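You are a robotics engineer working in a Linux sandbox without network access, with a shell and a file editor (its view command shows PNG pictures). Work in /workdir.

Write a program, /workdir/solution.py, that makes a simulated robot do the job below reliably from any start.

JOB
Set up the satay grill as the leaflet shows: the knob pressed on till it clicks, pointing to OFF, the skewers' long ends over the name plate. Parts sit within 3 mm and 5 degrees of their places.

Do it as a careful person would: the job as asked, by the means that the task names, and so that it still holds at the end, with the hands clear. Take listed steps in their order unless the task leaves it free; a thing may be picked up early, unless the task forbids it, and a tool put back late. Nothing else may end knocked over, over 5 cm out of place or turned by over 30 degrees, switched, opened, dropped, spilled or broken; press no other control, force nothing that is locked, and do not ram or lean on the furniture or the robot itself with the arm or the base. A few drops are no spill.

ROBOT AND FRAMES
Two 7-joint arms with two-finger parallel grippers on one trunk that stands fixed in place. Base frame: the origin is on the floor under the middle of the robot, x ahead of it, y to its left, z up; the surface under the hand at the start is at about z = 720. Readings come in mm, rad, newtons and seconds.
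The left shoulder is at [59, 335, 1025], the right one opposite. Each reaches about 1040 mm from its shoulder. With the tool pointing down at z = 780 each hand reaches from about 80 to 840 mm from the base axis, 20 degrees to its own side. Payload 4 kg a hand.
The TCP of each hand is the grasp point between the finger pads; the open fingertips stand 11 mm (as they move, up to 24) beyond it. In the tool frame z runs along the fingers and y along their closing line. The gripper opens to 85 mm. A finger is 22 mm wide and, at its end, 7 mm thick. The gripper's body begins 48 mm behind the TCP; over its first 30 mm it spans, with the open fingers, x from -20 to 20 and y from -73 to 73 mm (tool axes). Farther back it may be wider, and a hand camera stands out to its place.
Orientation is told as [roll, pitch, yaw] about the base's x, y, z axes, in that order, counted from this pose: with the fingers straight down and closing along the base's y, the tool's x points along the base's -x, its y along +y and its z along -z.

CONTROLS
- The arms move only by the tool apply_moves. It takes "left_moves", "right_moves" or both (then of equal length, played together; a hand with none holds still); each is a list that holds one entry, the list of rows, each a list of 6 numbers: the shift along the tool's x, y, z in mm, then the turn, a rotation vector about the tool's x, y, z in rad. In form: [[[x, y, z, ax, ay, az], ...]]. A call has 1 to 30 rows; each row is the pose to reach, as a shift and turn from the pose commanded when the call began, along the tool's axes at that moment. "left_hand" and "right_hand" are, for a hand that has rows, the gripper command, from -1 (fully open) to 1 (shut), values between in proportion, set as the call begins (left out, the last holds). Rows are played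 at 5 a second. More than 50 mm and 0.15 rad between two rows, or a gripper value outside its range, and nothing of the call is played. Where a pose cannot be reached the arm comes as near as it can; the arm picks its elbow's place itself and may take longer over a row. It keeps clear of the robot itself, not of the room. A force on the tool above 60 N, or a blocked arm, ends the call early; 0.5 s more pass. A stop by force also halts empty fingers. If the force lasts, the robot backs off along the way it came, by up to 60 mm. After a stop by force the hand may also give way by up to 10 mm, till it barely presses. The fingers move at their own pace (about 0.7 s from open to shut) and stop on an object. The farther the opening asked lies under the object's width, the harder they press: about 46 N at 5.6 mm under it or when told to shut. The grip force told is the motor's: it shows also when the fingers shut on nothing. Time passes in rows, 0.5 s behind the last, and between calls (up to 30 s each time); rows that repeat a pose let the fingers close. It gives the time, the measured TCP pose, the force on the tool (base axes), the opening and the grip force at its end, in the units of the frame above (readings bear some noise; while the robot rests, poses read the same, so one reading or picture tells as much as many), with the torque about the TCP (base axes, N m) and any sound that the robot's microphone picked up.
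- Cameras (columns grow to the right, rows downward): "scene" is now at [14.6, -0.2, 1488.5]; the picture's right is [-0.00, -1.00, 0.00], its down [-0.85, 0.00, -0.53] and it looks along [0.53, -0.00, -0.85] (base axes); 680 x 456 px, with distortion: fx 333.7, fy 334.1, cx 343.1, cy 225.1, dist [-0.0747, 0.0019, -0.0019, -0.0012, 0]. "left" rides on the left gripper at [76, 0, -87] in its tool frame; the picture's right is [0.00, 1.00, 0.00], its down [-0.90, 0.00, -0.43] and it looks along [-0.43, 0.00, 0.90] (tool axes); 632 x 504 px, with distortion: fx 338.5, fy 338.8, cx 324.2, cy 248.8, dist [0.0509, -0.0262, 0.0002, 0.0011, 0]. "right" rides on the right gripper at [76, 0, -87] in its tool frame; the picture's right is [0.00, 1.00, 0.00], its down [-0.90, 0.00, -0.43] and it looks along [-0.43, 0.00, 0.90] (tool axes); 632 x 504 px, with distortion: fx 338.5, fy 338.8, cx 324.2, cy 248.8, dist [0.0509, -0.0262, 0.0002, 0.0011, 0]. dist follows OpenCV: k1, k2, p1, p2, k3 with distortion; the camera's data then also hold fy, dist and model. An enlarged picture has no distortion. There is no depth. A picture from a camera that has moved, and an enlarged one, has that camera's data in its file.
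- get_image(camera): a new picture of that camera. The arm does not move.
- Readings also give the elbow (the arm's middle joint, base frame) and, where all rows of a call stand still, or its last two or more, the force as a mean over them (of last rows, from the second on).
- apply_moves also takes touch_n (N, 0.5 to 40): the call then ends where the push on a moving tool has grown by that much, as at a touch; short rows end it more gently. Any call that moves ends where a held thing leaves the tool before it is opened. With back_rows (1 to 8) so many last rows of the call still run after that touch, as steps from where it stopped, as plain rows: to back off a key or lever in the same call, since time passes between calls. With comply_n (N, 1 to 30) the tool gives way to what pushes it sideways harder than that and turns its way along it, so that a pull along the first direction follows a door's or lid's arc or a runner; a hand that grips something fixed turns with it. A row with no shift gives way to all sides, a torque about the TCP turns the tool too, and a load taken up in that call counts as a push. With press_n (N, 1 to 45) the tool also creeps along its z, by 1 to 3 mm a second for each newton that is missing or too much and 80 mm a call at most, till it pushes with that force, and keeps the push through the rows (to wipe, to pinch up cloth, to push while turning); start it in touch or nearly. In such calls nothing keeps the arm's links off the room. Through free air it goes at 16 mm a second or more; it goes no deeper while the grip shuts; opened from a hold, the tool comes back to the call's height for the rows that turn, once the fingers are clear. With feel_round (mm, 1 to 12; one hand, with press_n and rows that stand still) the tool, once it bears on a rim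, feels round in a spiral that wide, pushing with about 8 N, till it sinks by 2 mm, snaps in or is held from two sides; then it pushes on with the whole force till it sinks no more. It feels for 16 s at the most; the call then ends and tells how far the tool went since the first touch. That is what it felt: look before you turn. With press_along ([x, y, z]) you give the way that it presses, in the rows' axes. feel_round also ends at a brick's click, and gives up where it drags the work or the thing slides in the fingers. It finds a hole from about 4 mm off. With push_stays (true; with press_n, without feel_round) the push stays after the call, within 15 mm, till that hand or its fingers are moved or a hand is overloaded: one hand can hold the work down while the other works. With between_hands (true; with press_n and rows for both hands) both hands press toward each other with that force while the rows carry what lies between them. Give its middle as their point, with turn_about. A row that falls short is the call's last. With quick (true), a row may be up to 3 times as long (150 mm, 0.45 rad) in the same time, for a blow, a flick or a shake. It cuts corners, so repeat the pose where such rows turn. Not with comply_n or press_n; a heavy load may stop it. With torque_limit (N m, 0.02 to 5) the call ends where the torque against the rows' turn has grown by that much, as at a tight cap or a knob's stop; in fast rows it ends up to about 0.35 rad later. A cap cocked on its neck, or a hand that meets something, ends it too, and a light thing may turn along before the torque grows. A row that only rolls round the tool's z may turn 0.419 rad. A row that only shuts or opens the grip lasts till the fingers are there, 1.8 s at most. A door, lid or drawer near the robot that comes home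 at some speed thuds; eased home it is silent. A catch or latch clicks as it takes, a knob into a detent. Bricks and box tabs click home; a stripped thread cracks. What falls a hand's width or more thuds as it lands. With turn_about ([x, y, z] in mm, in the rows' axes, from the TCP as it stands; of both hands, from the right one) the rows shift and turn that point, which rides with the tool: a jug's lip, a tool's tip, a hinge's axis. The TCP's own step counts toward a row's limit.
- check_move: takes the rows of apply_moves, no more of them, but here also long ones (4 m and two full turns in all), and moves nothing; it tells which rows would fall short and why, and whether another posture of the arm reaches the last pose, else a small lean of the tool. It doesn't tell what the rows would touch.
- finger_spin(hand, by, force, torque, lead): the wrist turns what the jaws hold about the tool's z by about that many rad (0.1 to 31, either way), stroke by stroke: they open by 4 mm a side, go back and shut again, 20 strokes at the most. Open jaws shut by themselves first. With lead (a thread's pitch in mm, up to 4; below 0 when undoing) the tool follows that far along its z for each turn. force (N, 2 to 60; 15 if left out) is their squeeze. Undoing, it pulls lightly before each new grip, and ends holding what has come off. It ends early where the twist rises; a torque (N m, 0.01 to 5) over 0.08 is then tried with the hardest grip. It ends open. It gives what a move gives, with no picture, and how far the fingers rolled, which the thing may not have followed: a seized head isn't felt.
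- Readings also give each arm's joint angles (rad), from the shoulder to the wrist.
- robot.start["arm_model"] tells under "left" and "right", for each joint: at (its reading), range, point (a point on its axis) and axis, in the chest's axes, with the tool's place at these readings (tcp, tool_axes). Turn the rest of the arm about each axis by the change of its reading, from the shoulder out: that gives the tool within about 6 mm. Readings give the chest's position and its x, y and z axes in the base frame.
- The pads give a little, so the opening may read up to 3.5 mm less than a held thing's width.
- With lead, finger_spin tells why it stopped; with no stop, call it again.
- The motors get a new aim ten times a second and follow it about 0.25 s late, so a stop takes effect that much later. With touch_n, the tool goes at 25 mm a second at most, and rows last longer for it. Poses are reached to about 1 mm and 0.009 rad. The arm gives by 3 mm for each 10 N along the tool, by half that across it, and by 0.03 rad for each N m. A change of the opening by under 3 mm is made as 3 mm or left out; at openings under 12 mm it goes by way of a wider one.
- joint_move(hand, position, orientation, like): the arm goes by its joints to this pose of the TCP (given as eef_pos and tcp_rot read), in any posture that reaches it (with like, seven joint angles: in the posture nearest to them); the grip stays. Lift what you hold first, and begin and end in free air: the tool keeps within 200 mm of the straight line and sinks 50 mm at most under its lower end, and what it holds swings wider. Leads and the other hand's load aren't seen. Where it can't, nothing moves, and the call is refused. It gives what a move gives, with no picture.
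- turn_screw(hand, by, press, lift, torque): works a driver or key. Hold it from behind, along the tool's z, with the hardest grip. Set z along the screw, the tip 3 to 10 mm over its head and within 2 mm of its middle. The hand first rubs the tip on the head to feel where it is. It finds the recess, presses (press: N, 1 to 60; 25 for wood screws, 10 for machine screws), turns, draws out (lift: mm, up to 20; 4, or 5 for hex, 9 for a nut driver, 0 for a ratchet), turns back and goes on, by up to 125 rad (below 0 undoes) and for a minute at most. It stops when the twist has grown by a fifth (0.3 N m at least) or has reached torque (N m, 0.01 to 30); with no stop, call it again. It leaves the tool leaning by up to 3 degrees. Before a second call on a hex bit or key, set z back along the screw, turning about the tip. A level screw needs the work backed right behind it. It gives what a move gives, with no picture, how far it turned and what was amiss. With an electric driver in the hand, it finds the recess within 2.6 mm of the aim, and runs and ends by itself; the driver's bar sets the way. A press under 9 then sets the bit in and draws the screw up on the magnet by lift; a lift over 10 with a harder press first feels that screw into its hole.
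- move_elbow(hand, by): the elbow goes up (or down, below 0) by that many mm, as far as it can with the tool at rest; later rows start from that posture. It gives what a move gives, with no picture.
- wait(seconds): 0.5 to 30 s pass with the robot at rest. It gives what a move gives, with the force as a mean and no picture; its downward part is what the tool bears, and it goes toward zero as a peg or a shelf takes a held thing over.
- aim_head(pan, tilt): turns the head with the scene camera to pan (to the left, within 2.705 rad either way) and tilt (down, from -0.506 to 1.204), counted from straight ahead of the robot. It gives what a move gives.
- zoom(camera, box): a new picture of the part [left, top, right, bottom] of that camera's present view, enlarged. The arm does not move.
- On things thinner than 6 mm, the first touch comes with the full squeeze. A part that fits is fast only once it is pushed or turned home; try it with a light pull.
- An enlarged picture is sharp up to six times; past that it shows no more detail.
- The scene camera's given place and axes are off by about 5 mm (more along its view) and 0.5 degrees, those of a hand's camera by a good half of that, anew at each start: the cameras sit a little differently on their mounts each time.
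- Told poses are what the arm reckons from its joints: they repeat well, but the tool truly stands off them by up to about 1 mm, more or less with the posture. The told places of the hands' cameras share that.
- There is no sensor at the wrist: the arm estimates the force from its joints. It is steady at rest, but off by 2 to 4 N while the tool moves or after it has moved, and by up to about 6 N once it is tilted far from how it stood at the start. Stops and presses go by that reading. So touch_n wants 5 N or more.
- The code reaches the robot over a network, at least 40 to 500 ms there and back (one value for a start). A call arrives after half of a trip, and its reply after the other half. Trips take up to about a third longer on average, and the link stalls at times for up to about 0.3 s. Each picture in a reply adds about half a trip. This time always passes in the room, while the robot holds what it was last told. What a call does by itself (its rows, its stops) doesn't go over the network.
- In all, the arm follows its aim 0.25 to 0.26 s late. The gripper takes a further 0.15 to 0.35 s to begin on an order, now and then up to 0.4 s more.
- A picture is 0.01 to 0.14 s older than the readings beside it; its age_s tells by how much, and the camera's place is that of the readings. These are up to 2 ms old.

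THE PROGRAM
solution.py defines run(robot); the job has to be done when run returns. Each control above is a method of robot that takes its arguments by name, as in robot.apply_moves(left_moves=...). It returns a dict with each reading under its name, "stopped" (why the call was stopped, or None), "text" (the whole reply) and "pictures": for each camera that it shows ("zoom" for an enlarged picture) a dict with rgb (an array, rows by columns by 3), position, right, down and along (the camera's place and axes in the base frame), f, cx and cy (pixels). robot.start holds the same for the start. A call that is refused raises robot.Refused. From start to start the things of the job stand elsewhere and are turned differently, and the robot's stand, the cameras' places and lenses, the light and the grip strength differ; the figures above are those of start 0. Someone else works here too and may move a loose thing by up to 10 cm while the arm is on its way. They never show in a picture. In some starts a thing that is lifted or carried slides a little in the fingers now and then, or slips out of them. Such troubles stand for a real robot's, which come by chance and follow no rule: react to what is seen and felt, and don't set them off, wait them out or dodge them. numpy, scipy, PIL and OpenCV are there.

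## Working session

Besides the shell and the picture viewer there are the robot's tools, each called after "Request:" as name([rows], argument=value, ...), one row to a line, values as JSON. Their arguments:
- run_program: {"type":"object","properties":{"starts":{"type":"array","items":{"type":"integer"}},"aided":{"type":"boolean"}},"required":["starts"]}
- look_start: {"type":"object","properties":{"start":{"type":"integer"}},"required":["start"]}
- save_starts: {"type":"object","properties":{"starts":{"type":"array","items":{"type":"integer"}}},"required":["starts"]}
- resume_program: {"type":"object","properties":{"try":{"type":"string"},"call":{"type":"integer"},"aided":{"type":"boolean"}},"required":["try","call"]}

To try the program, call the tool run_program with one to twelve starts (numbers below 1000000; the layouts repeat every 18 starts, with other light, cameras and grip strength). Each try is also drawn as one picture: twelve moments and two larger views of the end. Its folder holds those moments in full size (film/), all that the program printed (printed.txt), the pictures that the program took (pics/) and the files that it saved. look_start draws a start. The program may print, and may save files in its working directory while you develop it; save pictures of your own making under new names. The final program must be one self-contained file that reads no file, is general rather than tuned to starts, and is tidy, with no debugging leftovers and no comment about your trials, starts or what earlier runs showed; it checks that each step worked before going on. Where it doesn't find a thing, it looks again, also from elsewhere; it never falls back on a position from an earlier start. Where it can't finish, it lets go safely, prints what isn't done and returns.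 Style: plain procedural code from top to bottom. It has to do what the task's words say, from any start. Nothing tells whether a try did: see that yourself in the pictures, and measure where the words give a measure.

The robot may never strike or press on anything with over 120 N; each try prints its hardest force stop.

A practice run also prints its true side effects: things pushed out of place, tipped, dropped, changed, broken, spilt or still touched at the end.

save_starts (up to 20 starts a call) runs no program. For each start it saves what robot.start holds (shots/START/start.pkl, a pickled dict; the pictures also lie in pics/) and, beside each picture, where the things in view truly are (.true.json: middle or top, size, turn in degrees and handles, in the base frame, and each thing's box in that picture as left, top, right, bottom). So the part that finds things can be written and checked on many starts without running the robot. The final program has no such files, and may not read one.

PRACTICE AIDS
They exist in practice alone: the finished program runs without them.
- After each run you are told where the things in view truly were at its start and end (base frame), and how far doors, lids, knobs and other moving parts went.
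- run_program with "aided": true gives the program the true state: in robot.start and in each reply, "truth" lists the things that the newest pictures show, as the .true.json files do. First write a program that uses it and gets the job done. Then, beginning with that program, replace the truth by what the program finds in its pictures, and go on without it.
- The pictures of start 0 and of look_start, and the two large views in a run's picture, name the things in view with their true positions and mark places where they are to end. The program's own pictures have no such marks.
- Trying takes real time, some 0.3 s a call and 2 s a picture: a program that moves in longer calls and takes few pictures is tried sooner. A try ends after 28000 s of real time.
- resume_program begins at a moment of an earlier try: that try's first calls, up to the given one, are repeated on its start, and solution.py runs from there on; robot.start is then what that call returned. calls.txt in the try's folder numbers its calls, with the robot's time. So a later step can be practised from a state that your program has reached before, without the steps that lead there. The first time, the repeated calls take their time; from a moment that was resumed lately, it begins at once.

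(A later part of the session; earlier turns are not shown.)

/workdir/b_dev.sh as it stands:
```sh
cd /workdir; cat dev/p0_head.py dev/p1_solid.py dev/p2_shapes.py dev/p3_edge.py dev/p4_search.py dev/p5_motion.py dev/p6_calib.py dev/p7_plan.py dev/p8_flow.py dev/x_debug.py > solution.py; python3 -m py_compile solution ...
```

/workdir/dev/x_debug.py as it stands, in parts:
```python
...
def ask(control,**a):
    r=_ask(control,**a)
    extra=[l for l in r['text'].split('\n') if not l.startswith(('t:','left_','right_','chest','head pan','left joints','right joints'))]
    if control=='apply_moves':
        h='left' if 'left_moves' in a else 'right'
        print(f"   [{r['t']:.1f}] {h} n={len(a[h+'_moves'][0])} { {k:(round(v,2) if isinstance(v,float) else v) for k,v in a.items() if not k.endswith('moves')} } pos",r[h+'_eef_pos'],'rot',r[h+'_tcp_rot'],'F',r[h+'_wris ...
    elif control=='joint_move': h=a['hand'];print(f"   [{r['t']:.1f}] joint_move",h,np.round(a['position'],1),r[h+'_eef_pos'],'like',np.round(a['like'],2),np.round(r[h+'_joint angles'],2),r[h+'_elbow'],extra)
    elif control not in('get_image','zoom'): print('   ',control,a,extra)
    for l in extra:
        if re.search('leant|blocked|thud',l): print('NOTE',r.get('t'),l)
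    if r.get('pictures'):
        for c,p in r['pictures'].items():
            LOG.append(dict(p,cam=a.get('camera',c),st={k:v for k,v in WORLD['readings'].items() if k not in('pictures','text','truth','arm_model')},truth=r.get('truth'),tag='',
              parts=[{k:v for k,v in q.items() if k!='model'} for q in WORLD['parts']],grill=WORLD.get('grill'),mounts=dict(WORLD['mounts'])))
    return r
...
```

Request:
run_program(starts=[100,101,102,103,104,105,106,107,108,109,110,111])

```text
start 100: the program ran to its end; ended at 858 s after 340 calls; force stops 0; side effects: none; picture: runs/024_start100/film.png
truly, at the start (base frame, mm): drip liner middle [585.0, -525.0, 744.0], turned 0.0 degrees; burner tube middle [439.0, -70.0, 756.0], turned -90.0 degrees; flame tent middle [466.0, -412.0, 751.0], turned -62.0 degrees; flame tent middle [585.0, -401.0, 751.0], turned 0.0 degrees; flame tent middle [695.0, -401.0, 751.0], turned 0.0 degrees; notched rail middle [526.0, -80.0, 748.0], turned -90.0 degrees; notched rail middle [483.0, -80.0, 748.0], turned -90.0 degrees; satay skewer middle [460.0, 200.0, 748.0], turned 0.0 degrees; satay skewer middle [510.0, 200.0, 748.0], turned 0.0 degrees; satay skewer middle [560.0, 200.0, 748.0], turned 0.0 degrees; satay skewer middle [610.0, 200.0, 748.0], turned 0.0 degrees; satay skewer middle [660.0, 200.0, 748.0], turned 0.0 degrees; satay skewer middle [710.0, 200.0, 748.0], turned 0.0 degrees; grill knob middle [445.0, -254.0, 749.0], turned 66.0 degrees; grill body middle [635.0, -144.0, 784.0], turned -90.0 degrees; leaf platter middle [585.0, 201.0, 737.0], turned -90.0 degrees
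truly, at the end (base frame, mm): drip liner middle [636.0, -106.0, 764.0], turned 90.0 degrees; burner tube middle [635.0, -106.0, 782.0], turned -90.0 degrees; flame tent middle [635.0, -21.0, 809.0], turned 90.0 degrees; flame tent middle [635.0, -105.0, 809.0], turned 90.0 degrees; flame tent middle [635.0, -189.0, 809.0], turned 90.0 degrees; notched rail middle [574.0, -105.0, 833.0], turned -90.0 degrees; notched rail middle [697.0, -106.0, 833.0], turned -90.0 degrees; satay skewer middle [616.0, -200.0, 838.0], turned -90.0 degrees; satay skewer middle [617.0, -162.0, 837.0], turned -90.0 degrees; satay skewer middle [615.0, -125.0, 838.0], turned -90.0 degrees; satay skewer middle [617.0, -86.0, 837.0], turned -90.0 degrees; satay skewer middle [615.0, -48.0, 838.0], turned -90.0 degrees; satay skewer middle [616.0, -11.0, 838.0], turned -90.0 degrees; grill knob middle [575.0, -277.0, 829.0], turned -90.0 degrees; grill body middle [635.0, -144.0, 784.0], turned -90.0 degrees; leaf platter middle [585.0, 201.0, 737.0], turned -90.0 degrees
Done: the grill is set up as the leaflet shows.

start 101: the program ran to its end; ended at 801 s after 332 calls; force stops 0; side effects: none; picture: runs/024_start101/film.png
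truly, at the start (base frame, mm): drip liner middle [487.0, -447.0, 744.0], turned 170.0 degrees; burner tube middle [389.0, 30.0, 756.0], turned -90.0 degrees; flame tent middle [425.0, -301.0, 751.0], turned 0.0 degrees; flame tent middle [535.0, -301.0, 751.0], turned 0.0 degrees; flame tent middle [645.0, -301.0, 751.0], turned 0.0 degrees; notched rail middle [476.0, 20.0, 748.0], turned -90.0 degrees; notched rail middle [433.0, 20.0, 748.0], turned -90.0 degrees; satay skewer middle [410.0, 300.0, 748.0], turned 0.0 degrees; satay skewer middle [460.0, 300.0, 748.0], turned 0.0 degrees; satay skewer middle [510.0, 300.0, 748.0], turned 0.0 degrees; satay skewer middle [560.0, 300.0, 748.0], turned 0.0 degrees; satay skewer middle [610.0, 300.0, 748.0], turned 0.0 degrees; satay skewer middle [660.0, 300.0, 748.0], turned 0.0 degrees; grill knob middle [373.0, -213.0, 749.0], turned 102.0 degrees; grill body middle [585.0, -44.0, 784.0], turned -90.0 degrees; grill board middle [535.0, -30.0, 739.0], turned -90.0 degrees
truly, at the end (base frame, mm): drip liner middle [585.0, -6.0, 764.0], turned -90.0 degrees; burner tube middle [585.0, -6.0, 782.0], turned -90.0 degrees; flame tent middle [585.0, 79.0, 809.0], turned 90.0 degrees; flame tent middle [585.0, -5.0, 809.0], turned 90.0 degrees; flame tent middle [585.0, -89.0, 809.0], turned 90.0 degrees; notched rail middle [523.0, -5.0, 833.0], turned -90.0 degrees; notched rail middle [648.0, -6.0, 833.0], turned -90.0 degrees; satay skewer middle [566.0, -101.0, 838.0], turned -91.0 degrees; satay skewer middle [565.0, -63.0, 837.0], turned -90.0 degrees; satay skewer middle [566.0, -25.0, 837.0], turned -90.0 degrees; satay skewer middle [565.0, 14.0, 838.0], turned -90.0 degrees; satay skewer middle [567.0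, 52.0, 837.0], turned -90.0 degrees; satay skewer middle [566.0, 90.0, 837.0], turned -90.0 degrees; grill knob middle [525.0, -177.0, 829.0], turned -90.0 degrees; leaf platter middle [535.0, 301.0, 737.0], turned -90.0 degrees; grill body middle [585.0, -44.0, 784.0], turned -90.0 degrees
Done: the grill is set up as the leaflet shows.

start 102: the program ran to its end; ended at 976 s after 440 calls; force stops 0; side effects: none; picture: runs/024_start102/film.png
truly, at the start (base frame, mm): drip liner middle [554.0, -445.0, 744.0], turned -157.0 degrees; burner tube middle [439.0, 30.0, 756.0], turned -90.0 degrees; flame tent middle [475.0, -301.0, 751.0], turned 0.0 degrees; flame tent middle [585.0, -301.0, 751.0], turned 0.0 degrees; flame tent middle [718.0, -297.0, 751.0], turned -175.0 degrees; notched rail middle [526.0, 20.0, 748.0], turned -90.0 degrees; notched rail middle [483.0, 20.0, 748.0], turned -90.0 degrees; satay skewer middle [460.0, 300.0, 748.0], turned 0.0 degrees; satay skewer middle [510.0, 300.0, 748.0], turned 0.0 degrees; satay skewer middle [560.0, 300.0, 748.0], turned 0.0 degrees; satay skewer middle [610.0, 300.0, 748.0], turned 0.0 degrees; satay skewer middle [660.0, 300.0, 748.0], turned 0.0 degrees; satay skewer middle [710.0, 300.0, 748.0], turned 0.0 degrees; grill knob middle [493.0, -166.0, 749.0], turned 104.0 degrees; grill body middle [635.0, -44.0, 784.0], turned -90.0 degrees; grill board middle [585.0, -30.0, 739.0], turned -90.0 degrees
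truly, at the end (base frame, mm): drip liner middle [635.0, -6.0, 764.0], turned -90.0 degrees; burner tube middle [635.0, -5.0, 782.0], turned -90.0 degrees; flame tent middle [635.0, 78.0, 809.0], turned -90.0 degrees; flame tent middle [635.0, -5.0, 809.0], turned 90.0 degrees; flame tent middle [635.0, -88.0, 809.0], turned -90.0 degrees; notched rail middle [574.0, -5.0, 833.0], turned -90.0 degrees; notched rail middle [698.0, -5.0, 833.0], turned -90.0 degrees; satay skewer middle [616.0, -100.0, 838.0], turned -91.0 degrees; satay skewer middle [616.0, -62.0, 837.0], turned -91.0 degrees; satay skewer middle [616.0, -24.0, 838.0], turned -90.0 degrees; satay skewer middle [617.0, 15.0, 837.0], turned -90.0 degrees; satay skewer middle [617.0, 53.0, 837.0], turned -90.0 degrees; satay skewer middle [615.0, 90.0, 837.0], turned -90.0 degrees; grill knob middle [575.0, -177.0, 829.0], turned -90.0 degrees; leaf platter middle [585.0, 301.0, 737.0], turned -90.0 degrees; grill body middle [635.0, -44.0, 784.0], turned -90.0 degrees
Done: the grill is set up as the leaflet shows.

start 103: the program ran to its end; ended at 775 s after 337 calls; force stops 0; side effects: none; picture: runs/024_start103/film.png
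truly, at the start (base frame, mm): drip liner middle [604.0, -442.0, 744.0], turned 169.0 degrees; burner tube middle [489.0, 30.0, 756.0], turned -90.0 degrees; flame tent middle [506.0, -303.0, 751.0], turned -66.0 degrees; flame tent middle [635.0, -301.0, 751.0], turned 0.0 degrees; flame tent middle [745.0, -301.0, 751.0], turned 0.0 degrees; notched rail middle [576.0, 20.0, 748.0], turned -90.0 degrees; notched rail middle [533.0, 20.0, 748.0], turned -90.0 degrees; satay skewer middle [510.0, 300.0, 748.0], turned 0.0 degrees; satay skewer middle [560.0, 300.0, 748.0], turned 0.0 degrees; satay skewer middle [610.0, 300.0, 748.0], turned 0.0 degrees; satay skewer middle [660.0, 300.0, 748.0], turned 0.0 degrees; satay skewer middle [710.0, 300.0, 748.0], turned 0.0 degrees; satay skewer middle [760.0, 300.0, 748.0], turned 0.0 degrees; grill knob middle [488.0, -176.0, 749.0], turned -113.0 degrees; grill body middle [685.0, -44.0, 784.0], turned -90.0 degrees; grill board middle [635.0, -30.0, 739.0], turned -90.0 degrees
truly, at the end (base frame, mm): drip liner middle [685.0, -5.0, 764.0], turned -90.0 degrees; burner tube middle [685.0, -5.0, 782.0], turned -90.0 degrees; flame tent middle [685.0, 79.0, 809.0], turned 90.0 degrees; flame tent middle [684.0, -5.0, 809.0], turned 90.0 degrees; flame tent middle [686.0, -89.0, 809.0], turned 90.0 degrees; notched rail middle [623.0, -5.0, 833.0], turned -90.0 degrees; notched rail middle [747.0, -5.0, 833.0], turned -90.0 degrees; satay skewer middle [665.0, -101.0, 838.0], turned -90.0 degrees; satay skewer middle [665.0, -62.0, 838.0], turned -89.0 degrees; satay skewer middle [665.0, -24.0, 838.0], turned -89.0 degrees; satay skewer middle [666.0, 14.0, 838.0], turned -90.0 degrees; satay skewer middle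 [666.0, 52.0, 838.0], turned -89.0 degrees; satay skewer middle [666.0, 90.0, 837.0], turned -90.0 degrees; grill knob middle [625.0, -177.0, 829.0], turned -91.0 degrees; leaf platter middle [635.0, 301.0, 737.0], turned -90.0 degrees
Done: the grill is set up as the leaflet shows.

start 104: the program ran to its end; ended at 947 s after 349 calls; force stops 0; side effects: none; picture: runs/024_start104/film.png
truly, at the start (base frame, mm): drip liner middle [512.0, -476.0, 743.0], turned 7.0 degrees; burner tube middle [339.0, 30.0, 756.0], turned -90.0 degrees; flame tent middle [375.0, -301.0, 751.0], turned 0.0 degrees; flame tent middle [485.0, -301.0, 751.0], turned 0.0 degrees; flame tent middle [595.0, -301.0, 751.0], turned 0.0 degrees; notched rail middle [426.0, 20.0, 748.0], turned -90.0 degrees; notched rail middle [383.0, 20.0, 748.0], turned -90.0 degrees; satay skewer middle [360.0, 300.0, 748.0], turned 0.0 degrees; satay skewer middle [410.0, 300.0, 748.0], turned 0.0 degrees; satay skewer middle [460.0, 300.0, 748.0], turned 0.0 degrees; satay skewer middle [510.0, 300.0, 748.0], turned 0.0 degrees; satay skewer middle [560.0, 300.0, 748.0], turned 0.0 degrees; satay skewer middle [610.0, 300.0, 748.0], turned 0.0 degrees; grill knob middle [330.0, -173.0, 749.0], turned 159.0 degrees; grill body middle [535.0, -44.0, 784.0], turned -90.0 degrees; leaf platter middle [485.0, 301.0, 737.0], turned -90.0 degrees
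truly, at the end (base frame, mm): drip liner middle [535.0, -5.0, 764.0], turned 90.0 degrees; burner tube middle [535.0, -6.0, 782.0], turned -90.0 degrees; flame tent middle [535.0, 79.0, 809.0], turned 90.0 degrees; flame tent middle [535.0, -6.0, 809.0], turned 90.0 degrees; flame tent middle [535.0, -90.0, 809.0], turned 90.0 degrees; notched rail middle [472.0, -5.0, 833.0], turned -90.0 degrees; notched rail middle [597.0, -5.0, 833.0], turned -90.0 degrees; satay skewer middle [515.0, -100.0, 838.0], turned -91.0 degrees; satay skewer middle [515.0, -62.0, 837.0], turned -90.0 degrees; satay skewer middle [516.0, -24.0, 837.0], turned -90.0 degrees; satay skewer middle [515.0, 15.0, 838.0], turned -91.0 degrees; satay skewer middle [514.0, 52.0, 837.0], turned -90.0 degrees; satay skewer middle [515.0, 91.0, 837.0], turned -90.0 degrees; grill knob middle [475.0, -177.0, 829.0], turned -90.0 degrees; leaf platter middle [485.0, 301.0, 737.0], turned -90.0 degrees; grill body middle [535.0, -44.0, 784.0], turned -90.0 degrees
Done: the grill is set up as the leaflet shows.

start 105: the program ran to its end; ended at 902 s after 360 calls; force stops 0; side effects: none; picture: runs/024_start105/film.png
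truly, at the start (base frame, mm): drip liner middle [485.0, -425.0, 744.0], turned 0.0 degrees; burner tube middle [339.0, 30.0, 756.0], turned -90.0 degrees; flame tent middle [375.0, -301.0, 751.0], turned 0.0 degrees; flame tent middle [485.0, -301.0, 751.0], turned 0.0 degrees; flame tent middle [595.0, -301.0, 751.0], turned 0.0 degrees; notched rail middle [426.0, 20.0, 748.0], turned -90.0 degrees; notched rail middle [383.0, 20.0, 748.0], turned -90.0 degrees; satay skewer middle [360.0, 300.0, 748.0], turned 0.0 degrees; satay skewer middle [410.0, 300.0, 748.0], turned 0.0 degrees; satay skewer middle [460.0, 300.0, 748.0], turned 0.0 degrees; satay skewer middle [510.0, 300.0, 748.0], turned 0.0 degrees; satay skewer middle [560.0, 300.0, 748.0], turned 0.0 degrees; satay skewer middle [610.0, 300.0, 748.0], turned 0.0 degrees; grill knob middle [381.0, -159.0, 749.0], turned 171.0 degrees; grill body middle [535.0, -44.0, 784.0], turned -90.0 degrees; grill board middle [485.0, -30.0, 739.0], turned -90.0 degrees
truly, at the end (base frame, mm): drip liner middle [535.0, -5.0, 764.0], turned 90.0 degrees; burner tube middle [535.0, -5.0, 782.0], turned -90.0 degrees; flame tent middle [535.0, 79.0, 809.0], turned 90.0 degrees; flame tent middle [535.0, -6.0, 809.0], turned 90.0 degrees; flame tent middle [534.0, -89.0, 809.0], turned 90.0 degrees; notched rail middle [473.0, -5.0, 833.0], turned -90.0 degrees; notched rail middle [598.0, -6.0, 833.0], turned -90.0 degrees; satay skewer middle [516.0, -101.0, 838.0], turned -90.0 degrees; satay skewer middle [516.0, -62.0, 838.0], turned -90.0 degrees; satay skewer middle [516.0, -24.0, 838.0], turned -90.0 degrees; satay skewer middle [516.0, 13.0, 838.0], turned -90.0 degrees; satay skewer middle [517.0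, 51.0, 838.0], turned -90.0 degrees; satay skewer middle [517.0, 90.0, 838.0], turned -90.0 degrees; grill knob middle [475.0, -177.0, 829.0], turned -90.0 degrees; leaf platter middle [485.0, 301.0, 737.0], turned -90.0 degrees; grill body middle [535.0, -44.0, 784.0], turned -90.0 degrees
Done: the grill is set up as the leaflet shows.

start 106: the program ran to its end; ended at 769 s after 312 calls; force stops 0; side effects: none; picture: runs/024_start106/film.png
truly, at the start (base frame, mm): drip liner middle [535.0, -425.0, 744.0], turned 0.0 degrees; burner tube middle [389.0, 30.0, 756.0], turned -90.0 degrees; flame tent middle [425.0, -301.0, 751.0], turned 0.0 degrees; flame tent middle [535.0, -301.0, 751.0], turned 0.0 degrees; flame tent middle [645.0, -301.0, 751.0], turned 0.0 degrees; notched rail middle [476.0, 20.0, 748.0], turned -90.0 degrees; notched rail middle [433.0, 20.0, 748.0], turned -90.0 degrees; satay skewer middle [410.0, 300.0, 748.0], turned 0.0 degrees; satay skewer middle [460.0, 300.0, 748.0], turned 0.0 degrees; satay skewer middle [510.0, 300.0, 748.0], turned 0.0 degrees; satay skewer middle [560.0, 300.0, 748.0], turned 0.0 degrees; satay skewer middle [610.0, 300.0, 748.0], turned 0.0 degrees; satay skewer middle [660.0, 300.0, 748.0], turned 0.0 degrees; grill knob middle [410.0, -151.0, 749.0], turned -57.0 degrees; leaf platter middle [535.0, 301.0, 737.0], turned -90.0 degrees; grill board middle [535.0, -30.0, 739.0], turned -90.0 degrees
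truly, at the end (base frame, mm): drip liner middle [585.0, -5.0, 764.0], turned 90.0 degrees; burner tube middle [584.0, -5.0, 782.0], turned -90.0 degrees; flame tent middle [585.0, 79.0, 809.0], turned 90.0 degrees; flame tent middle [585.0, -5.0, 809.0], turned 90.0 degrees; flame tent middle [585.0, -90.0, 809.0], turned 90.0 degrees; notched rail middle [523.0, -5.0, 833.0], turned -90.0 degrees; notched rail middle [647.0, -5.0, 833.0], turned -90.0 degrees; satay skewer middle [566.0, -101.0, 837.0], turned -90.0 degrees; satay skewer middle [566.0, -63.0, 837.0], turned -90.0 degrees; satay skewer middle [566.0, -24.0, 838.0], turned -90.0 degrees; satay skewer middle [566.0, 14.0, 837.0], turned -90.0 degrees; satay skewer middle [567.0, 53.0, 837.0], turned -90.0 degrees; satay skewer middle [565.0, 90.0, 837.0], turned -90.0 degrees; grill knob middle [525.0, -177.0, 829.0], turned -90.0 degrees; leaf platter middle [535.0, 301.0, 737.0], turned -90.0 degrees; grill body middle [585.0, -44.0, 784.0], turned -90.0 degrees
Done: the grill is set up as the leaflet shows.

start 107: the program ran to its end; ended at 932 s after 343 calls; force stops 0; side effects: none; picture: runs/024_start107/film.png
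truly, at the start (base frame, mm): drip liner middle [635.0, -425.0, 744.0], turned 0.0 degrees; burner tube middle [489.0, 30.0, 756.0], turned -90.0 degrees; flame tent middle [500.0, -273.0, 751.0], turned -162.0 degrees; flame tent middle [635.0, -301.0, 751.0], turned 0.0 degrees; flame tent middle [745.0, -301.0, 751.0], turned 0.0 degrees; notched rail middle [576.0, 20.0, 748.0], turned -90.0 degrees; notched rail middle [533.0, 20.0, 748.0], turned -90.0 degrees; satay skewer middle [510.0, 300.0, 748.0], turned 0.0 degrees; satay skewer middle [560.0, 300.0, 748.0], turned 0.0 degrees; satay skewer middle [610.0, 300.0, 748.0], turned 0.0 degrees; satay skewer middle [660.0, 300.0, 748.0], turned 0.0 degrees; satay skewer middle [710.0, 300.0, 748.0], turned 0.0 degrees; satay skewer middle [760.0, 300.0, 748.0], turned 0.0 degrees; grill knob middle [474.0, -163.0, 749.0], turned -97.0 degrees; leaf platter middle [635.0, 301.0, 737.0], turned -90.0 degrees; grill board middle [635.0, -30.0, 739.0], turned -90.0 degrees
truly, at the end (base frame, mm): drip liner middle [685.0, -5.0, 764.0], turned 90.0 degrees; burner tube middle [685.0, -5.0, 782.0], turned -90.0 degrees; flame tent middle [686.0, 79.0, 809.0], turned 90.0 degrees; flame tent middle [685.0, -6.0, 809.0], turned 90.0 degrees; flame tent middle [686.0, -90.0, 809.0], turned 90.0 degrees; notched rail middle [623.0, -5.0, 833.0], turned -90.0 degrees; notched rail middle [747.0, -5.0, 833.0], turned -90.0 degrees; satay skewer middle [666.0, -100.0, 838.0], turned -90.0 degrees; satay skewer middle [665.0, -62.0, 838.0], turned -90.0 degrees; satay skewer middle [665.0, -24.0, 837.0], turned -90.0 degrees; satay skewer middle [666.0, 13.0, 837.0], turned -90.0 degrees; satay skewer middle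 [666.0, 53.0, 838.0], turned -90.0 degrees; satay skewer middle [666.0, 90.0, 837.0], turned -90.0 degrees; grill knob middle [625.0, -177.0, 829.0], turned -90.0 degrees; leaf platter middle [635.0, 301.0, 737.0], turned -90.0 degrees
Done: the grill is set up as the leaflet shows.

start 108: the program ran to its end; ended at 1021 s after 407 calls; force stops 0; side effects: none; picture: runs/024_start108/film.png
truly, at the start (base frame, mm): drip liner middle [581.0, -442.0, 744.0], turned 168.0 degrees; burner tube middle [389.0, 30.0, 756.0], turned -90.0 degrees; flame tent middle [400.0, -271.0, 751.0], turned 77.0 degrees; flame tent middle [535.0, -301.0, 751.0], turned 0.0 degrees; flame tent middle [645.0, -301.0, 751.0], turned 0.0 degrees; notched rail middle [476.0, 20.0, 748.0], turned -90.0 degrees; notched rail middle [433.0, 20.0, 748.0], turned -90.0 degrees; satay skewer middle [410.0, 300.0, 748.0], turned 0.0 degrees; satay skewer middle [460.0, 300.0, 748.0], turned 0.0 degrees; satay skewer middle [510.0, 300.0, 748.0], turned 0.0 degrees; satay skewer middle [560.0, 300.0, 748.0], turned 0.0 degrees; satay skewer middle [610.0, 300.0, 748.0], turned 0.0 degrees; satay skewer middle [660.0, 300.0, 748.0], turned 0.0 degrees; grill knob middle [356.0, -143.0, 742.0], turned 113.0 degrees; grill body middle [585.0, -44.0, 784.0], turned -90.0 degrees; leaf platter middle [535.0, 301.0, 737.0], turned -90.0 degrees
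truly, at the end (base frame, mm): drip liner middle [585.0, -5.0, 764.0], turned -90.0 degrees; burner tube middle [585.0, -5.0, 782.0], turned -90.0 degrees; flame tent middle [585.0, 79.0, 809.0], turned 90.0 degrees; flame tent middle [585.0, -5.0, 809.0], turned 90.0 degrees; flame tent middle [586.0, -90.0, 809.0], turned 90.0 degrees; notched rail middle [524.0, -5.0, 833.0], turned -90.0 degrees; notched rail middle [647.0, -5.0, 833.0], turned -90.0 degrees; satay skewer middle [566.0, -100.0, 838.0], turned -90.0 degrees; satay skewer middle [566.0, -62.0, 838.0], turned -90.0 degrees; satay skewer middle [566.0, -24.0, 838.0], turned -90.0 degrees; satay skewer middle [567.0, 14.0, 838.0], turned -91.0 degrees; satay skewer middle [566.0, 51.0, 838.0], turned -90.0 degrees; satay skewer middle [567.0, 90.0, 838.0], turned -90.0 degrees; grill knob middle [525.0, -177.0, 829.0], turned -90.0 degrees; leaf platter middle [535.0, 301.0, 737.0], turned -90.0 degrees; grill body middle [585.0, -44.0, 784.0], turned -90.0 degrees
Done: the grill is set up as the leaflet shows.

start 109: the program ran to its end; ended at 869 s after 344 calls; force stops 0; side effects: none; picture: runs/024_start109/film.png
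truly, at the start (base frame, mm): drip liner middle [606.0, -555.0, 744.0], turned -176.0 degrees; burner tube middle [489.0, -70.0, 756.0], turned -90.0 degrees; flame tent middle [525.0, -401.0, 751.0], turned 0.0 degrees; flame tent middle [635.0, -401.0, 751.0], turned 0.0 degrees; flame tent middle [745.0, -401.0, 751.0], turned 0.0 degrees; notched rail middle [576.0, -80.0, 748.0], turned -90.0 degrees; notched rail middle [533.0, -80.0, 748.0], turned -90.0 degrees; satay skewer middle [510.0, 200.0, 748.0], turned 0.0 degrees; satay skewer middle [560.0, 200.0, 748.0], turned 0.0 degrees; satay skewer middle [610.0, 200.0, 748.0], turned 0.0 degrees; satay skewer middle [660.0, 200.0, 748.0], turned 0.0 degrees; satay skewer middle [710.0, 200.0, 748.0], turned 0.0 degrees; satay skewer middle [760.0, 200.0, 748.0], turned 0.0 degrees; grill knob middle [479.0, -293.0, 749.0], turned 145.0 degrees; leaf platter middle [635.0, 201.0, 737.0], turned -90.0 degrees; grill body middle [685.0, -144.0, 784.0], turned -90.0 degrees
truly, at the end (base frame, mm): drip liner middle [685.0, -105.0, 764.0], turned -90.0 degrees; burner tube middle [685.0, -106.0, 782.0], turned -90.0 degrees; flame tent middle [685.0, -21.0, 809.0], turned 90.0 degrees; flame tent middle [685.0, -105.0, 809.0], turned 90.0 degrees; flame tent middle [685.0, -189.0, 809.0], turned 90.0 degrees; notched rail middle [623.0, -105.0, 833.0], turned -90.0 degrees; notched rail middle [746.0, -105.0, 833.0], turned 90.0 degrees; satay skewer middle [665.0, -201.0, 838.0], turned -90.0 degrees; satay skewer middle [665.0, -162.0, 838.0], turned -90.0 degrees; satay skewer middle [665.0, -124.0, 838.0], turned -90.0 degrees; satay skewer middle [666.0, -86.0, 838.0], turned -90.0 degrees; satay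 skewer middle [666.0, -48.0, 838.0], turned -90.0 degrees; satay skewer middle [667.0, -10.0, 838.0], turned -90.0 degrees; grill knob middle [625.0, -277.0, 829.0], turned -90.0 degrees; grill body middle [685.0, -144.0, 784.0], turned -90.0 degrees; leaf platter middle [635.0, 201.0, 737.0], turned -90.0 degrees
Done: the grill is set up as the leaflet shows.

start 110: the program ran to its end; ended at 830 s after 350 calls; force stops 0; side effects: none; picture: runs/024_start110/film.png
truly, at the start (base frame, mm): drip liner middle [585.0, -525.0, 744.0], turned 0.0 degrees; burner tube middle [439.0, -70.0, 756.0], turned -90.0 degrees; flame tent middle [448.0, -375.0, 751.0], turned 5.0 degrees; flame tent middle [585.0, -401.0, 751.0], turned 0.0 degrees; flame tent middle [695.0, -401.0, 751.0], turned 0.0 degrees; notched rail middle [526.0, -80.0, 748.0], turned -90.0 degrees; notched rail middle [483.0, -80.0, 748.0], turned -90.0 degrees; satay skewer middle [460.0, 200.0, 748.0], turned 0.0 degrees; satay skewer middle [510.0, 200.0, 748.0], turned 0.0 degrees; satay skewer middle [560.0, 200.0, 748.0], turned 0.0 degrees; satay skewer middle [610.0, 200.0, 748.0], turned 0.0 degrees; satay skewer middle [660.0, 200.0, 748.0], turned 0.0 degrees; satay skewer middle [710.0, 200.0, 748.0], turned 0.0 degrees; grill knob middle [727.0, -505.0, 749.0], turned 151.0 degrees; grill body middle [635.0, -144.0, 784.0], turned -90.0 degrees; leaf platter middle [585.0, 201.0, 737.0], turned -90.0 degrees
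truly, at the end (base frame, mm): drip liner middle [635.0, -106.0, 764.0], turned 90.0 degrees; burner tube middle [635.0, -106.0, 782.0], turned -90.0 degrees; flame tent middle [635.0, -22.0, 809.0], turned 90.0 degrees; flame tent middle [635.0, -106.0, 809.0], turned 90.0 degrees; flame tent middle [635.0, -190.0, 809.0], turned 90.0 degrees; notched rail middle [573.0, -105.0, 833.0], turned -90.0 degrees; notched rail middle [697.0, -106.0, 833.0], turned -90.0 degrees; satay skewer middle [615.0, -200.0, 838.0], turned -90.0 degrees; satay skewer middle [616.0, -164.0, 838.0], turned -90.0 degrees; satay skewer middle [615.0, -125.0, 837.0], turned -90.0 degrees; satay skewer middle [615.0, -86.0, 838.0], turned -90.0 degrees; satay skewer middle [615.0, -49.0, 838.0], turned -90.0 degrees; satay skewer middle [616.0, -11.0, 837.0], turned -90.0 degrees; grill knob middle [575.0, -277.0, 829.0], turned -90.0 degrees; grill body middle [635.0, -144.0, 784.0], turned -90.0 degrees; leaf platter middle [585.0, 201.0, 737.0], turned -90.0 degrees
Done: the grill is set up as the leaflet shows.

start 111: the program ran to its end; ended at 899 s after 335 calls; force stops 0; side effects: none; picture: runs/024_start111/film.png
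truly, at the start (base frame, mm): drip liner middle [489.0, -425.0, 744.0], turned -3.0 degrees; burner tube middle [389.0, 30.0, 756.0], turned -90.0 degrees; flame tent middle [425.0, -301.0, 751.0], turned 0.0 degrees; flame tent middle [535.0, -301.0, 751.0], turned 0.0 degrees; flame tent middle [653.0, -413.0, 751.0], turned 164.0 degrees; notched rail middle [476.0, 20.0, 748.0], turned -90.0 degrees; notched rail middle [433.0, 20.0, 748.0], turned -90.0 degrees; satay skewer middle [410.0, 300.0, 748.0], turned 0.0 degrees; satay skewer middle [460.0, 300.0, 748.0], turned 0.0 degrees; satay skewer middle [510.0, 300.0, 748.0], turned 0.0 degrees; satay skewer middle [560.0, 300.0, 748.0], turned 0.0 degrees; satay skewer middle [610.0, 300.0, 748.0], turned 0.0 degrees; satay skewer middle [660.0, 300.0, 748.0], turned 0.0 degrees; grill knob middle [444.0, -156.0, 749.0], turned 165.0 degrees; grill body middle [585.0, -44.0, 784.0], turned -90.0 degrees; leaf platter middle [535.0, 301.0, 737.0], turned -90.0 degrees
truly, at the end (base frame, mm): drip liner middle [585.0, -5.0, 764.0], turned 90.0 degrees; burner tube middle [585.0, -5.0, 782.0], turned -90.0 degrees; flame tent middle [586.0, 79.0, 809.0], turned 90.0 degrees; flame tent middle [585.0, -5.0, 809.0], turned 90.0 degrees; flame tent middle [585.0, -89.0, 809.0], turned -90.0 degrees; notched rail middle [524.0, -5.0, 833.0], turned -90.0 degrees; notched rail middle [647.0, -5.0, 833.0], turned -90.0 degrees; satay skewer middle [567.0, -100.0, 837.0], turned -91.0 degrees; satay skewer middle [566.0, -62.0, 838.0], turned -89.0 degrees; satay skewer middle [566.0, -25.0, 838.0], turned -90.0 degrees; satay skewer middle [567.0, 13.0, 838.0], turned -90.0 degrees; satay skewer middle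 [566.0, 52.0, 838.0], turned -90.0 degrees; satay skewer middle [567.0, 90.0, 837.0], turned -90.0 degrees; grill knob middle [525.0, -177.0, 829.0], turned -90.0 degrees; leaf platter middle [535.0, 301.0, 737.0], turned -90.0 degrees; grill body middle [585.0, -44.0, 784.0], turned -90.0 degrees
Done: the grill is set up as the leaflet shows.
```

```bash
cd /workdir; cp solution.py solution_024.py; ls runs/024_start100; cat runs/024_start102/printed.txt | head; cat dev/ev.py | head -50
```

```text
calls.txt
film
film.png
pics
printed.txt
solution.py
Done: the grill is set up as the leaflet shows.
"paste-free check of a try: reads the truth lines saved from run_program output is not possible, so uses logs"
import sys,re,glob
for d in sorted(glob.glob('/workdir/runs/'+sys.argv[1]+'*')):
    L=open(d+'/log.txt').read().split('\n')
    f=[l for l in L if re.match(r'\w+ found',l)];h=[l for l in L if re.match(r'\w+ hover',l)]
    lo={}
    for l in f: k=l.split()[0];lo[k]=min(lo.get(k,9),float(l.split()[3]))
    hv=min(float(re.sub(r'\[[^]]*\]','',l).split()[4]) for l in h) if h else 0
    n=lambda p:sum(bool(re.search(p,l)) for l in L)
    print(d.split('/')[-1],'looks',len(f),'hovers',len(h),'downs',n(r'^\w+ down'),'jm',n('joint_move'),'surveys',n('survey.* liner'),'minhover',hv,' '.join(f'{k[0]}{v}' for k,v in lo.items()))
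```

View /workdir/runs/024_start102/film.png

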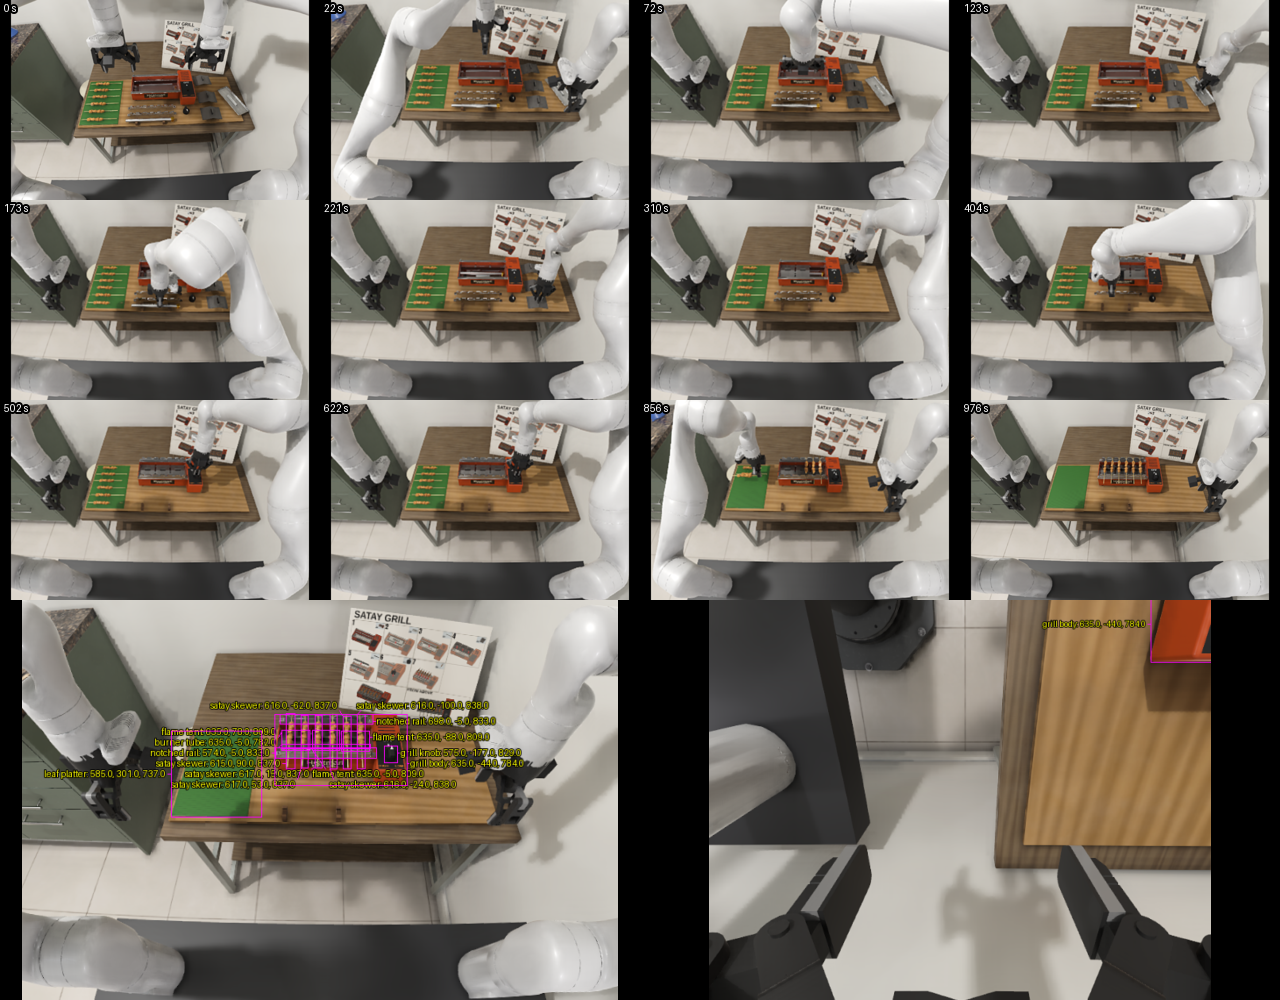

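```bash
cd /workdir/runs; head -5 024_start102/calls.txt; awk 'NR>190 && NR<330' 024_start102/calls.txt | tr '\n' ';' | sed 's/apply_moves/am/g; s/get_image/IMG/g; s/  */ /g'; echo; ls 024_start102/pics | grep png | tr '\n' ' '; for s in 100 101 102 103 104 105 106 107 108 109 110 111; do echo $s imgs $(grep -c get_image 024_start$s/calls.txt) jm $(grep -c joint_move 024_start$s/calls.txt) am $(grep -c apply_moves 024_start$s/calls.txt); done; cat ../mont.py
```

```text
1 3.8 s apply_moves
2 7.6 s apply_moves
3 8.7 s aim_head
4 8.8 s get_image
5 12.9 s apply_moves
191 483.3 s IMG;192 491.3 s am;193 493.3 s am;194 493.4 s IMG;195 494.9 s am;196 496.1 s am;197 497.8 s am;198 499.0 s am;199 500.6 s am;200 500.7 s IMG;201 502.3 s am;202 503.4 s am;203 505.2 s am;204 506.4 s am;205 507.7 s am;206 507.8 s IMG;207 509.5 s am;208 511.1 s am;209 512.3 s am;210 513.6 s am;211 513.7 s IMG;212 515.5 s am;213 517.2 s am;214 518.4 s am;215 526.1 s am;216 528.1 s am;217 531.3 s am;218 533.3 s am;219 536.0 s am;220 538.1 s am;221 538.2 s IMG;222 542.8 s am;223 544.4 s am;224 544.5 s IMG;225 546.5 s am;226 547.7 s am;227 548.9 s am;228 551.2 s am;229 553.2 s am;230 556.0 s am;231 556.1 s IMG;232 558.5 s am;233 560.9 s am;234 562.9 s am;235 565.5 s am;236 567.6 s am;237 567.7 s IMG;238 572.2 s am;239 573.8 s am;240 573.9 s IMG;241 575.9 s am;242 577.0 s am;243 579.4 s am;244 581.4 s am;245 584.1 s am;246 584.2 s IMG;247 586.6 s am;248 588.9 s am;249 590.9 s am;250 593.5 s am;251 595.6 s am;252 595.7 s IMG;253 599.9 s am;254 601.5 s am;255 601.6 s IMG;256 603.6 s am;257 606.0 s am;258 608.0 s am;259 610.8 s am;260 610.9 s IMG;261 618.7 s am;262 620.7 s am;263 620.8 s IMG;264 622.5 s am;265 623.8 s am;266 625.0 s am;267 625.0 s IMG;268 626.7 s am;269 628.0 s am;270 629.2 s am;271 629.5 s IMG;272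 631.0 s am;273 632.4 s am;274 633.6 s am;275 633.7 s IMG;276 635.4 s am;277 636.7 s am;278 643.5 s am;279 644.9 s am;280 647.3 s am;281 649.3 s am;282 652.0 s am;283 654.1 s am;284 654.1 s IMG;285 658.2 s am;286 659.8 s am;287 659.8 s IMG;288 661.8 s am;289 663.1 s am;290 665.5 s am;291 667.6 s am;292 670.4 s am;293 670.5 s IMG;294 677.9 s am;295 679.9 s am;296 679.9 s IMG;297 681.5 s am;298 682.6 s am;299 684.4 s am;300 685.8 s am;301 687.2 s am;302 687.3 s IMG;303 688.8 s am;304 690.4 s am;305 691.8 s am;306 693.1 s am;307 693.2 s IMG;308 694.9 s am;309 697.0 s am;310 699.6 s am;311 702.0 s am;312 704.7 s am;313 706.3 s am;314 706.4 s IMG;315 711.8 s am;316 718.1 s am;317 718.1 s IMG;318 722.3 s am;319 724.1 s am;320 724.1 s IMG;321 726.1 s am;322 727.2 s am;323 728.4 s am;324 730.8 s am;325 732.8 s am;326 735.6 s am;327 735.6 s IMG;328 742.1 s am;329 742.2 s IMG;
000_left.png 000_right.png 000_scene.png 005_scene.png 009_left.png 011_left.png 014_left.png 017_left.png 019_left.png 022_left.png 024_left.png 028_right.png 031_right.png 033_right.png 036_right.png 038_right.png 041_right.png 043_right.png 046_right.png 049_right.png 056_right.png 062_right.png 065_right.png 074_right.png 077_right.png 080_right.png 087_right.png 090_right.png 092_right.png 099_right.png 102_right.png 105_right.png 112_right.png 115_right.png 124_right.png 126_right.png 130_right.png 135_right.png 138_right.png 146_right.png 148_right.png 151_right.png 158_right.png 160_right.png 168_right.png 171_right.png 174_right.png 182_right.png 184_right.png 191_right.png 194_right.png 198_right.png 203_right.png 205_right.png 213_right.png 215_right.png 218_right.png 225_right.png 228_right.png 234_right.png 241_right.png 246_right.png 257_right.png 260_right.png 267_right.png 274_right.png 277_right.png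 283_right.png 290_right.png 293_right.png 298_right.png 301_right.png 306_right.png 310_right.png 314_right.png 323_right.png 327_right.png 333_right.png 336_right.png 342_right.png 348_right.png 355_right.png 358_left.png 361_left.png 369_left.png 371_left.png 377_left.png 379_left.png 382_left.png 389_left.png 391_left.png 399_left.png 401_left.png 404_left.png 410_left.png 412_left.png 420_left.png 422_left.png 425_left.png 432_left.png 434_left.png 441_left.png 443_left.png 446_left.png 452_left.png 455_left.png 462_left.png 464_left.png 467_left.png 473_left.png 475_left.png 483_left.png 485_left.png 100 imgs 88 jm 5 am 246
101 imgs 88 jm 0 am 243
102 imgs 110 jm 3 am 326
103 imgs 88 jm 11 am 237
104 imgs 92 jm 12 am 244
105 imgs 96 jm 0 am 263
106 imgs 88 jm 0 am 223
107 imgs 89 jm 6 am 247
108 imgs 102 jm 21 am 283
109 imgs 89 jm 6 am 248
110 imgs 91 jm 12 am 246
111 imgs 88 jm 2 am 244
import sys
from PIL import Image
out,cols,scale=sys.argv[1],int(sys.argv[2]),float(sys.argv[3])
ims=[Image.open(f).convert('RGB') for f in sys.argv[4:]]
ims=[i.resize((int(i.width*scale),int(i.height*scale)),Image.LANCZOS) for i in ims]
w=max(i.width for i in ims);h=max(i.height for i in ims)
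W=Image.new('RGB',(w*cols,h*((len(ims)+cols-1)//cols)))
for k,i in enumerate(ims): W.paste(i,(w*(k%cols),h*(k//cols)))
W.save(out)
```

```bash
cd /workdir; P=runs/024_start102/pics; python3 mont.py pics/m.png 5 0.5 $(for n in 215 218 225 228 234 241 246 257 260 267 274 277 283 290 293 298 301 306 310 314 323 327 333 336 342 348 355; do echo $P/${n}_right.png; done)
```

```text
(no output)
```

View /workdir/pics/m.png

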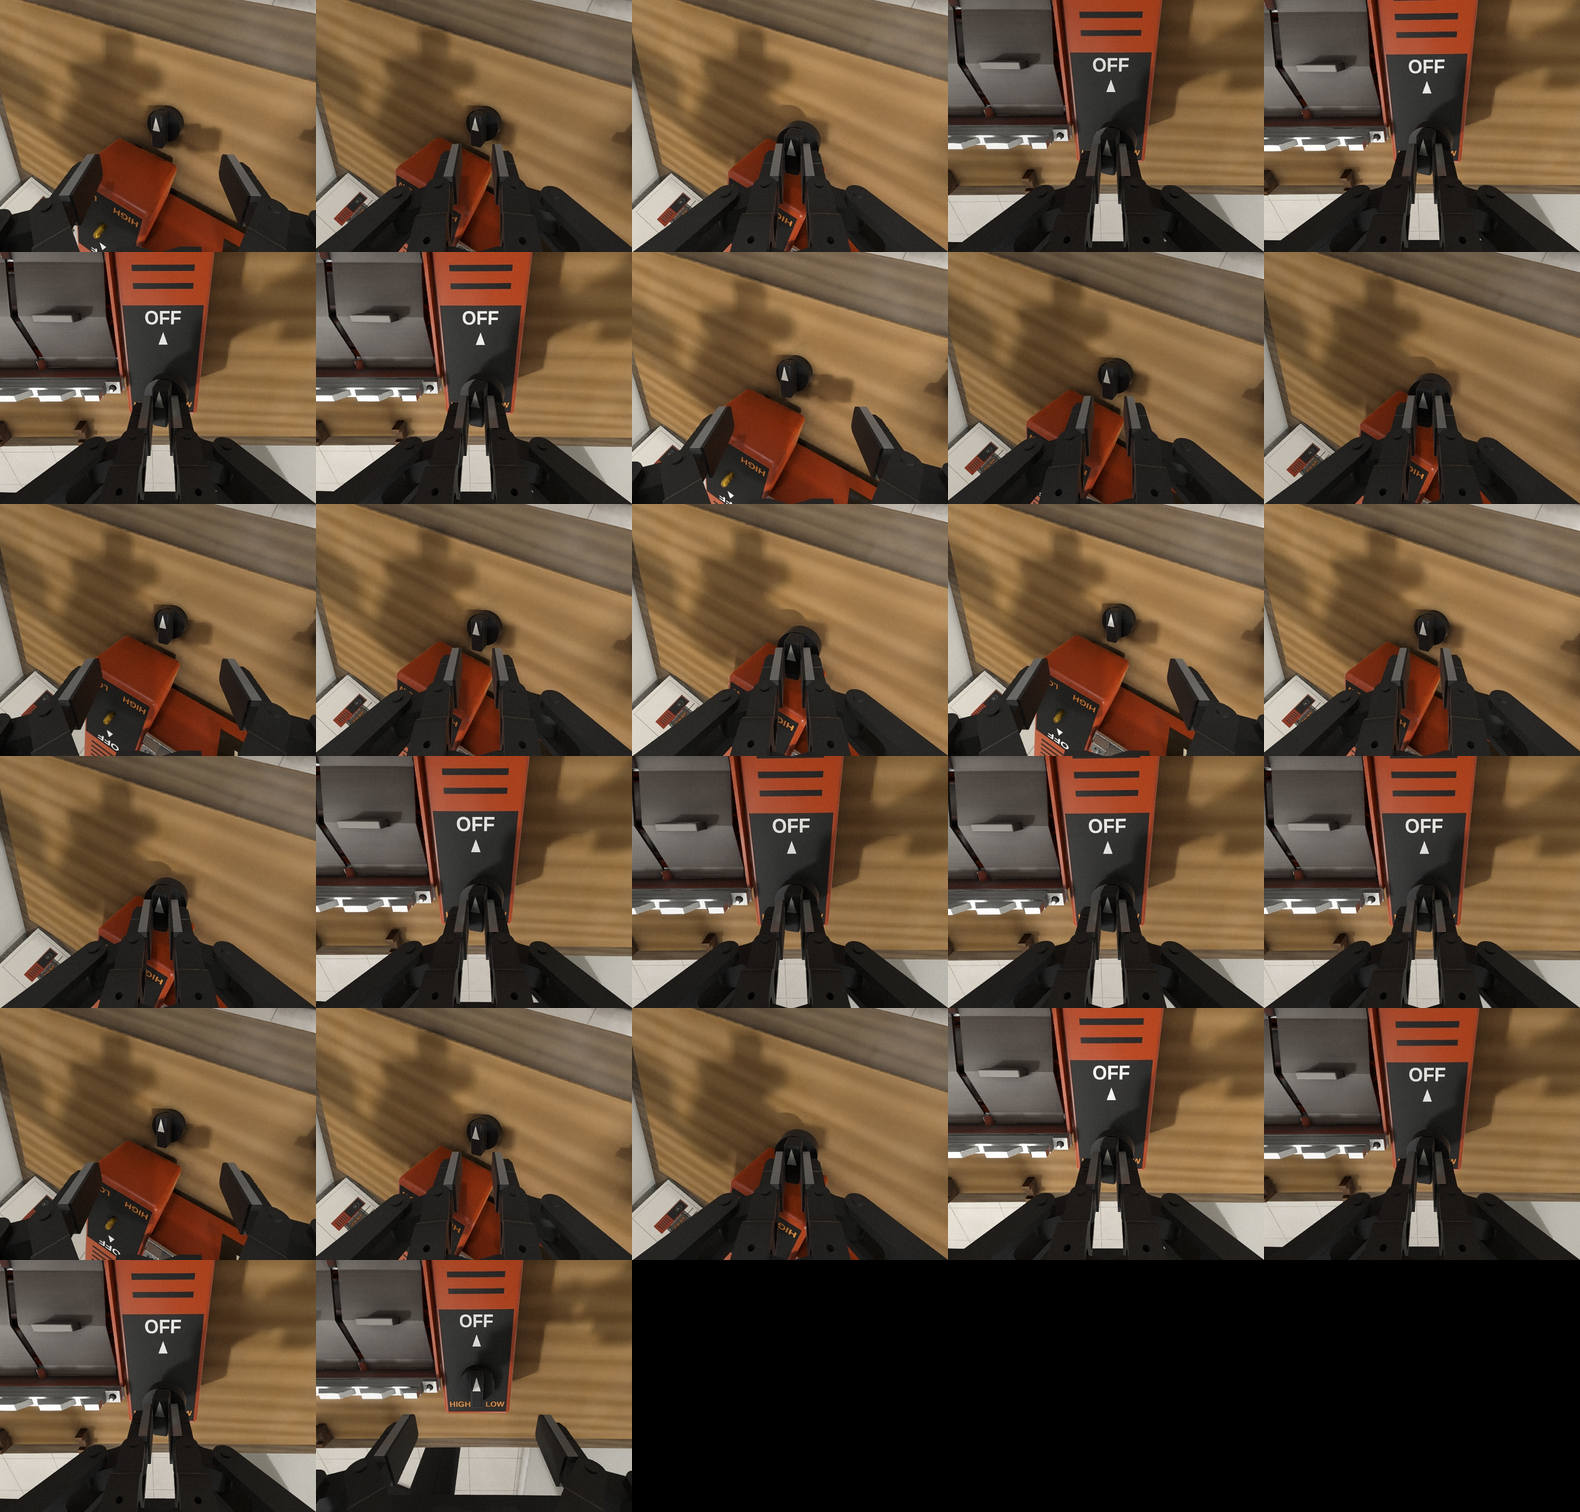

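```bash
cd /workdir; sh b_dev.sh; cat dev/lg.py; cat dev/ov2.py
```

```text
import sys,re
L=open(f'/workdir/runs/{sys.argv[1]}/log.txt').read().split('\n')
a,b=int(sys.argv[2]),int(sys.argv[3]);w=int(sys.argv[4]) if len(sys.argv)>4 else 260
for i in range(a-1,min(b,len(L))):
    l=re.sub(r"'(stops so far|hardest press)[^']*',? ?",'',L[i]);l=re.sub(r' +',' ',l).replace('[ ','[').replace(' ]',']').replace(' []','').replace(', ',' ').replace("'",'').replace('right','R').replace('left','L')
    print(i+1,l[:w])
exec(open("/workdir/dev/r0.py").read())
ims=[]
for a in sys.argv[3:]:
    r,ids=a.split(':');r=r.replace('_','_start');L=pickle.load(open('/workdir/runs/'+r+'/log.pkl','rb'))
    for i in map(int,ids.split(',')):
        p=L[i];v=hv(p,p['mounts']);it=[(SHAPES['grill' if w=='grill' else f[0]],f[1]) for w,f in p.get('fits',{}).items() if w!='grill']
        ims.append(draw(v,it,float(sys.argv[2]),text=f"{r[-2:]} {i} {p['tag']}"))
sheet(ims,int(sys.argv[1]))
```

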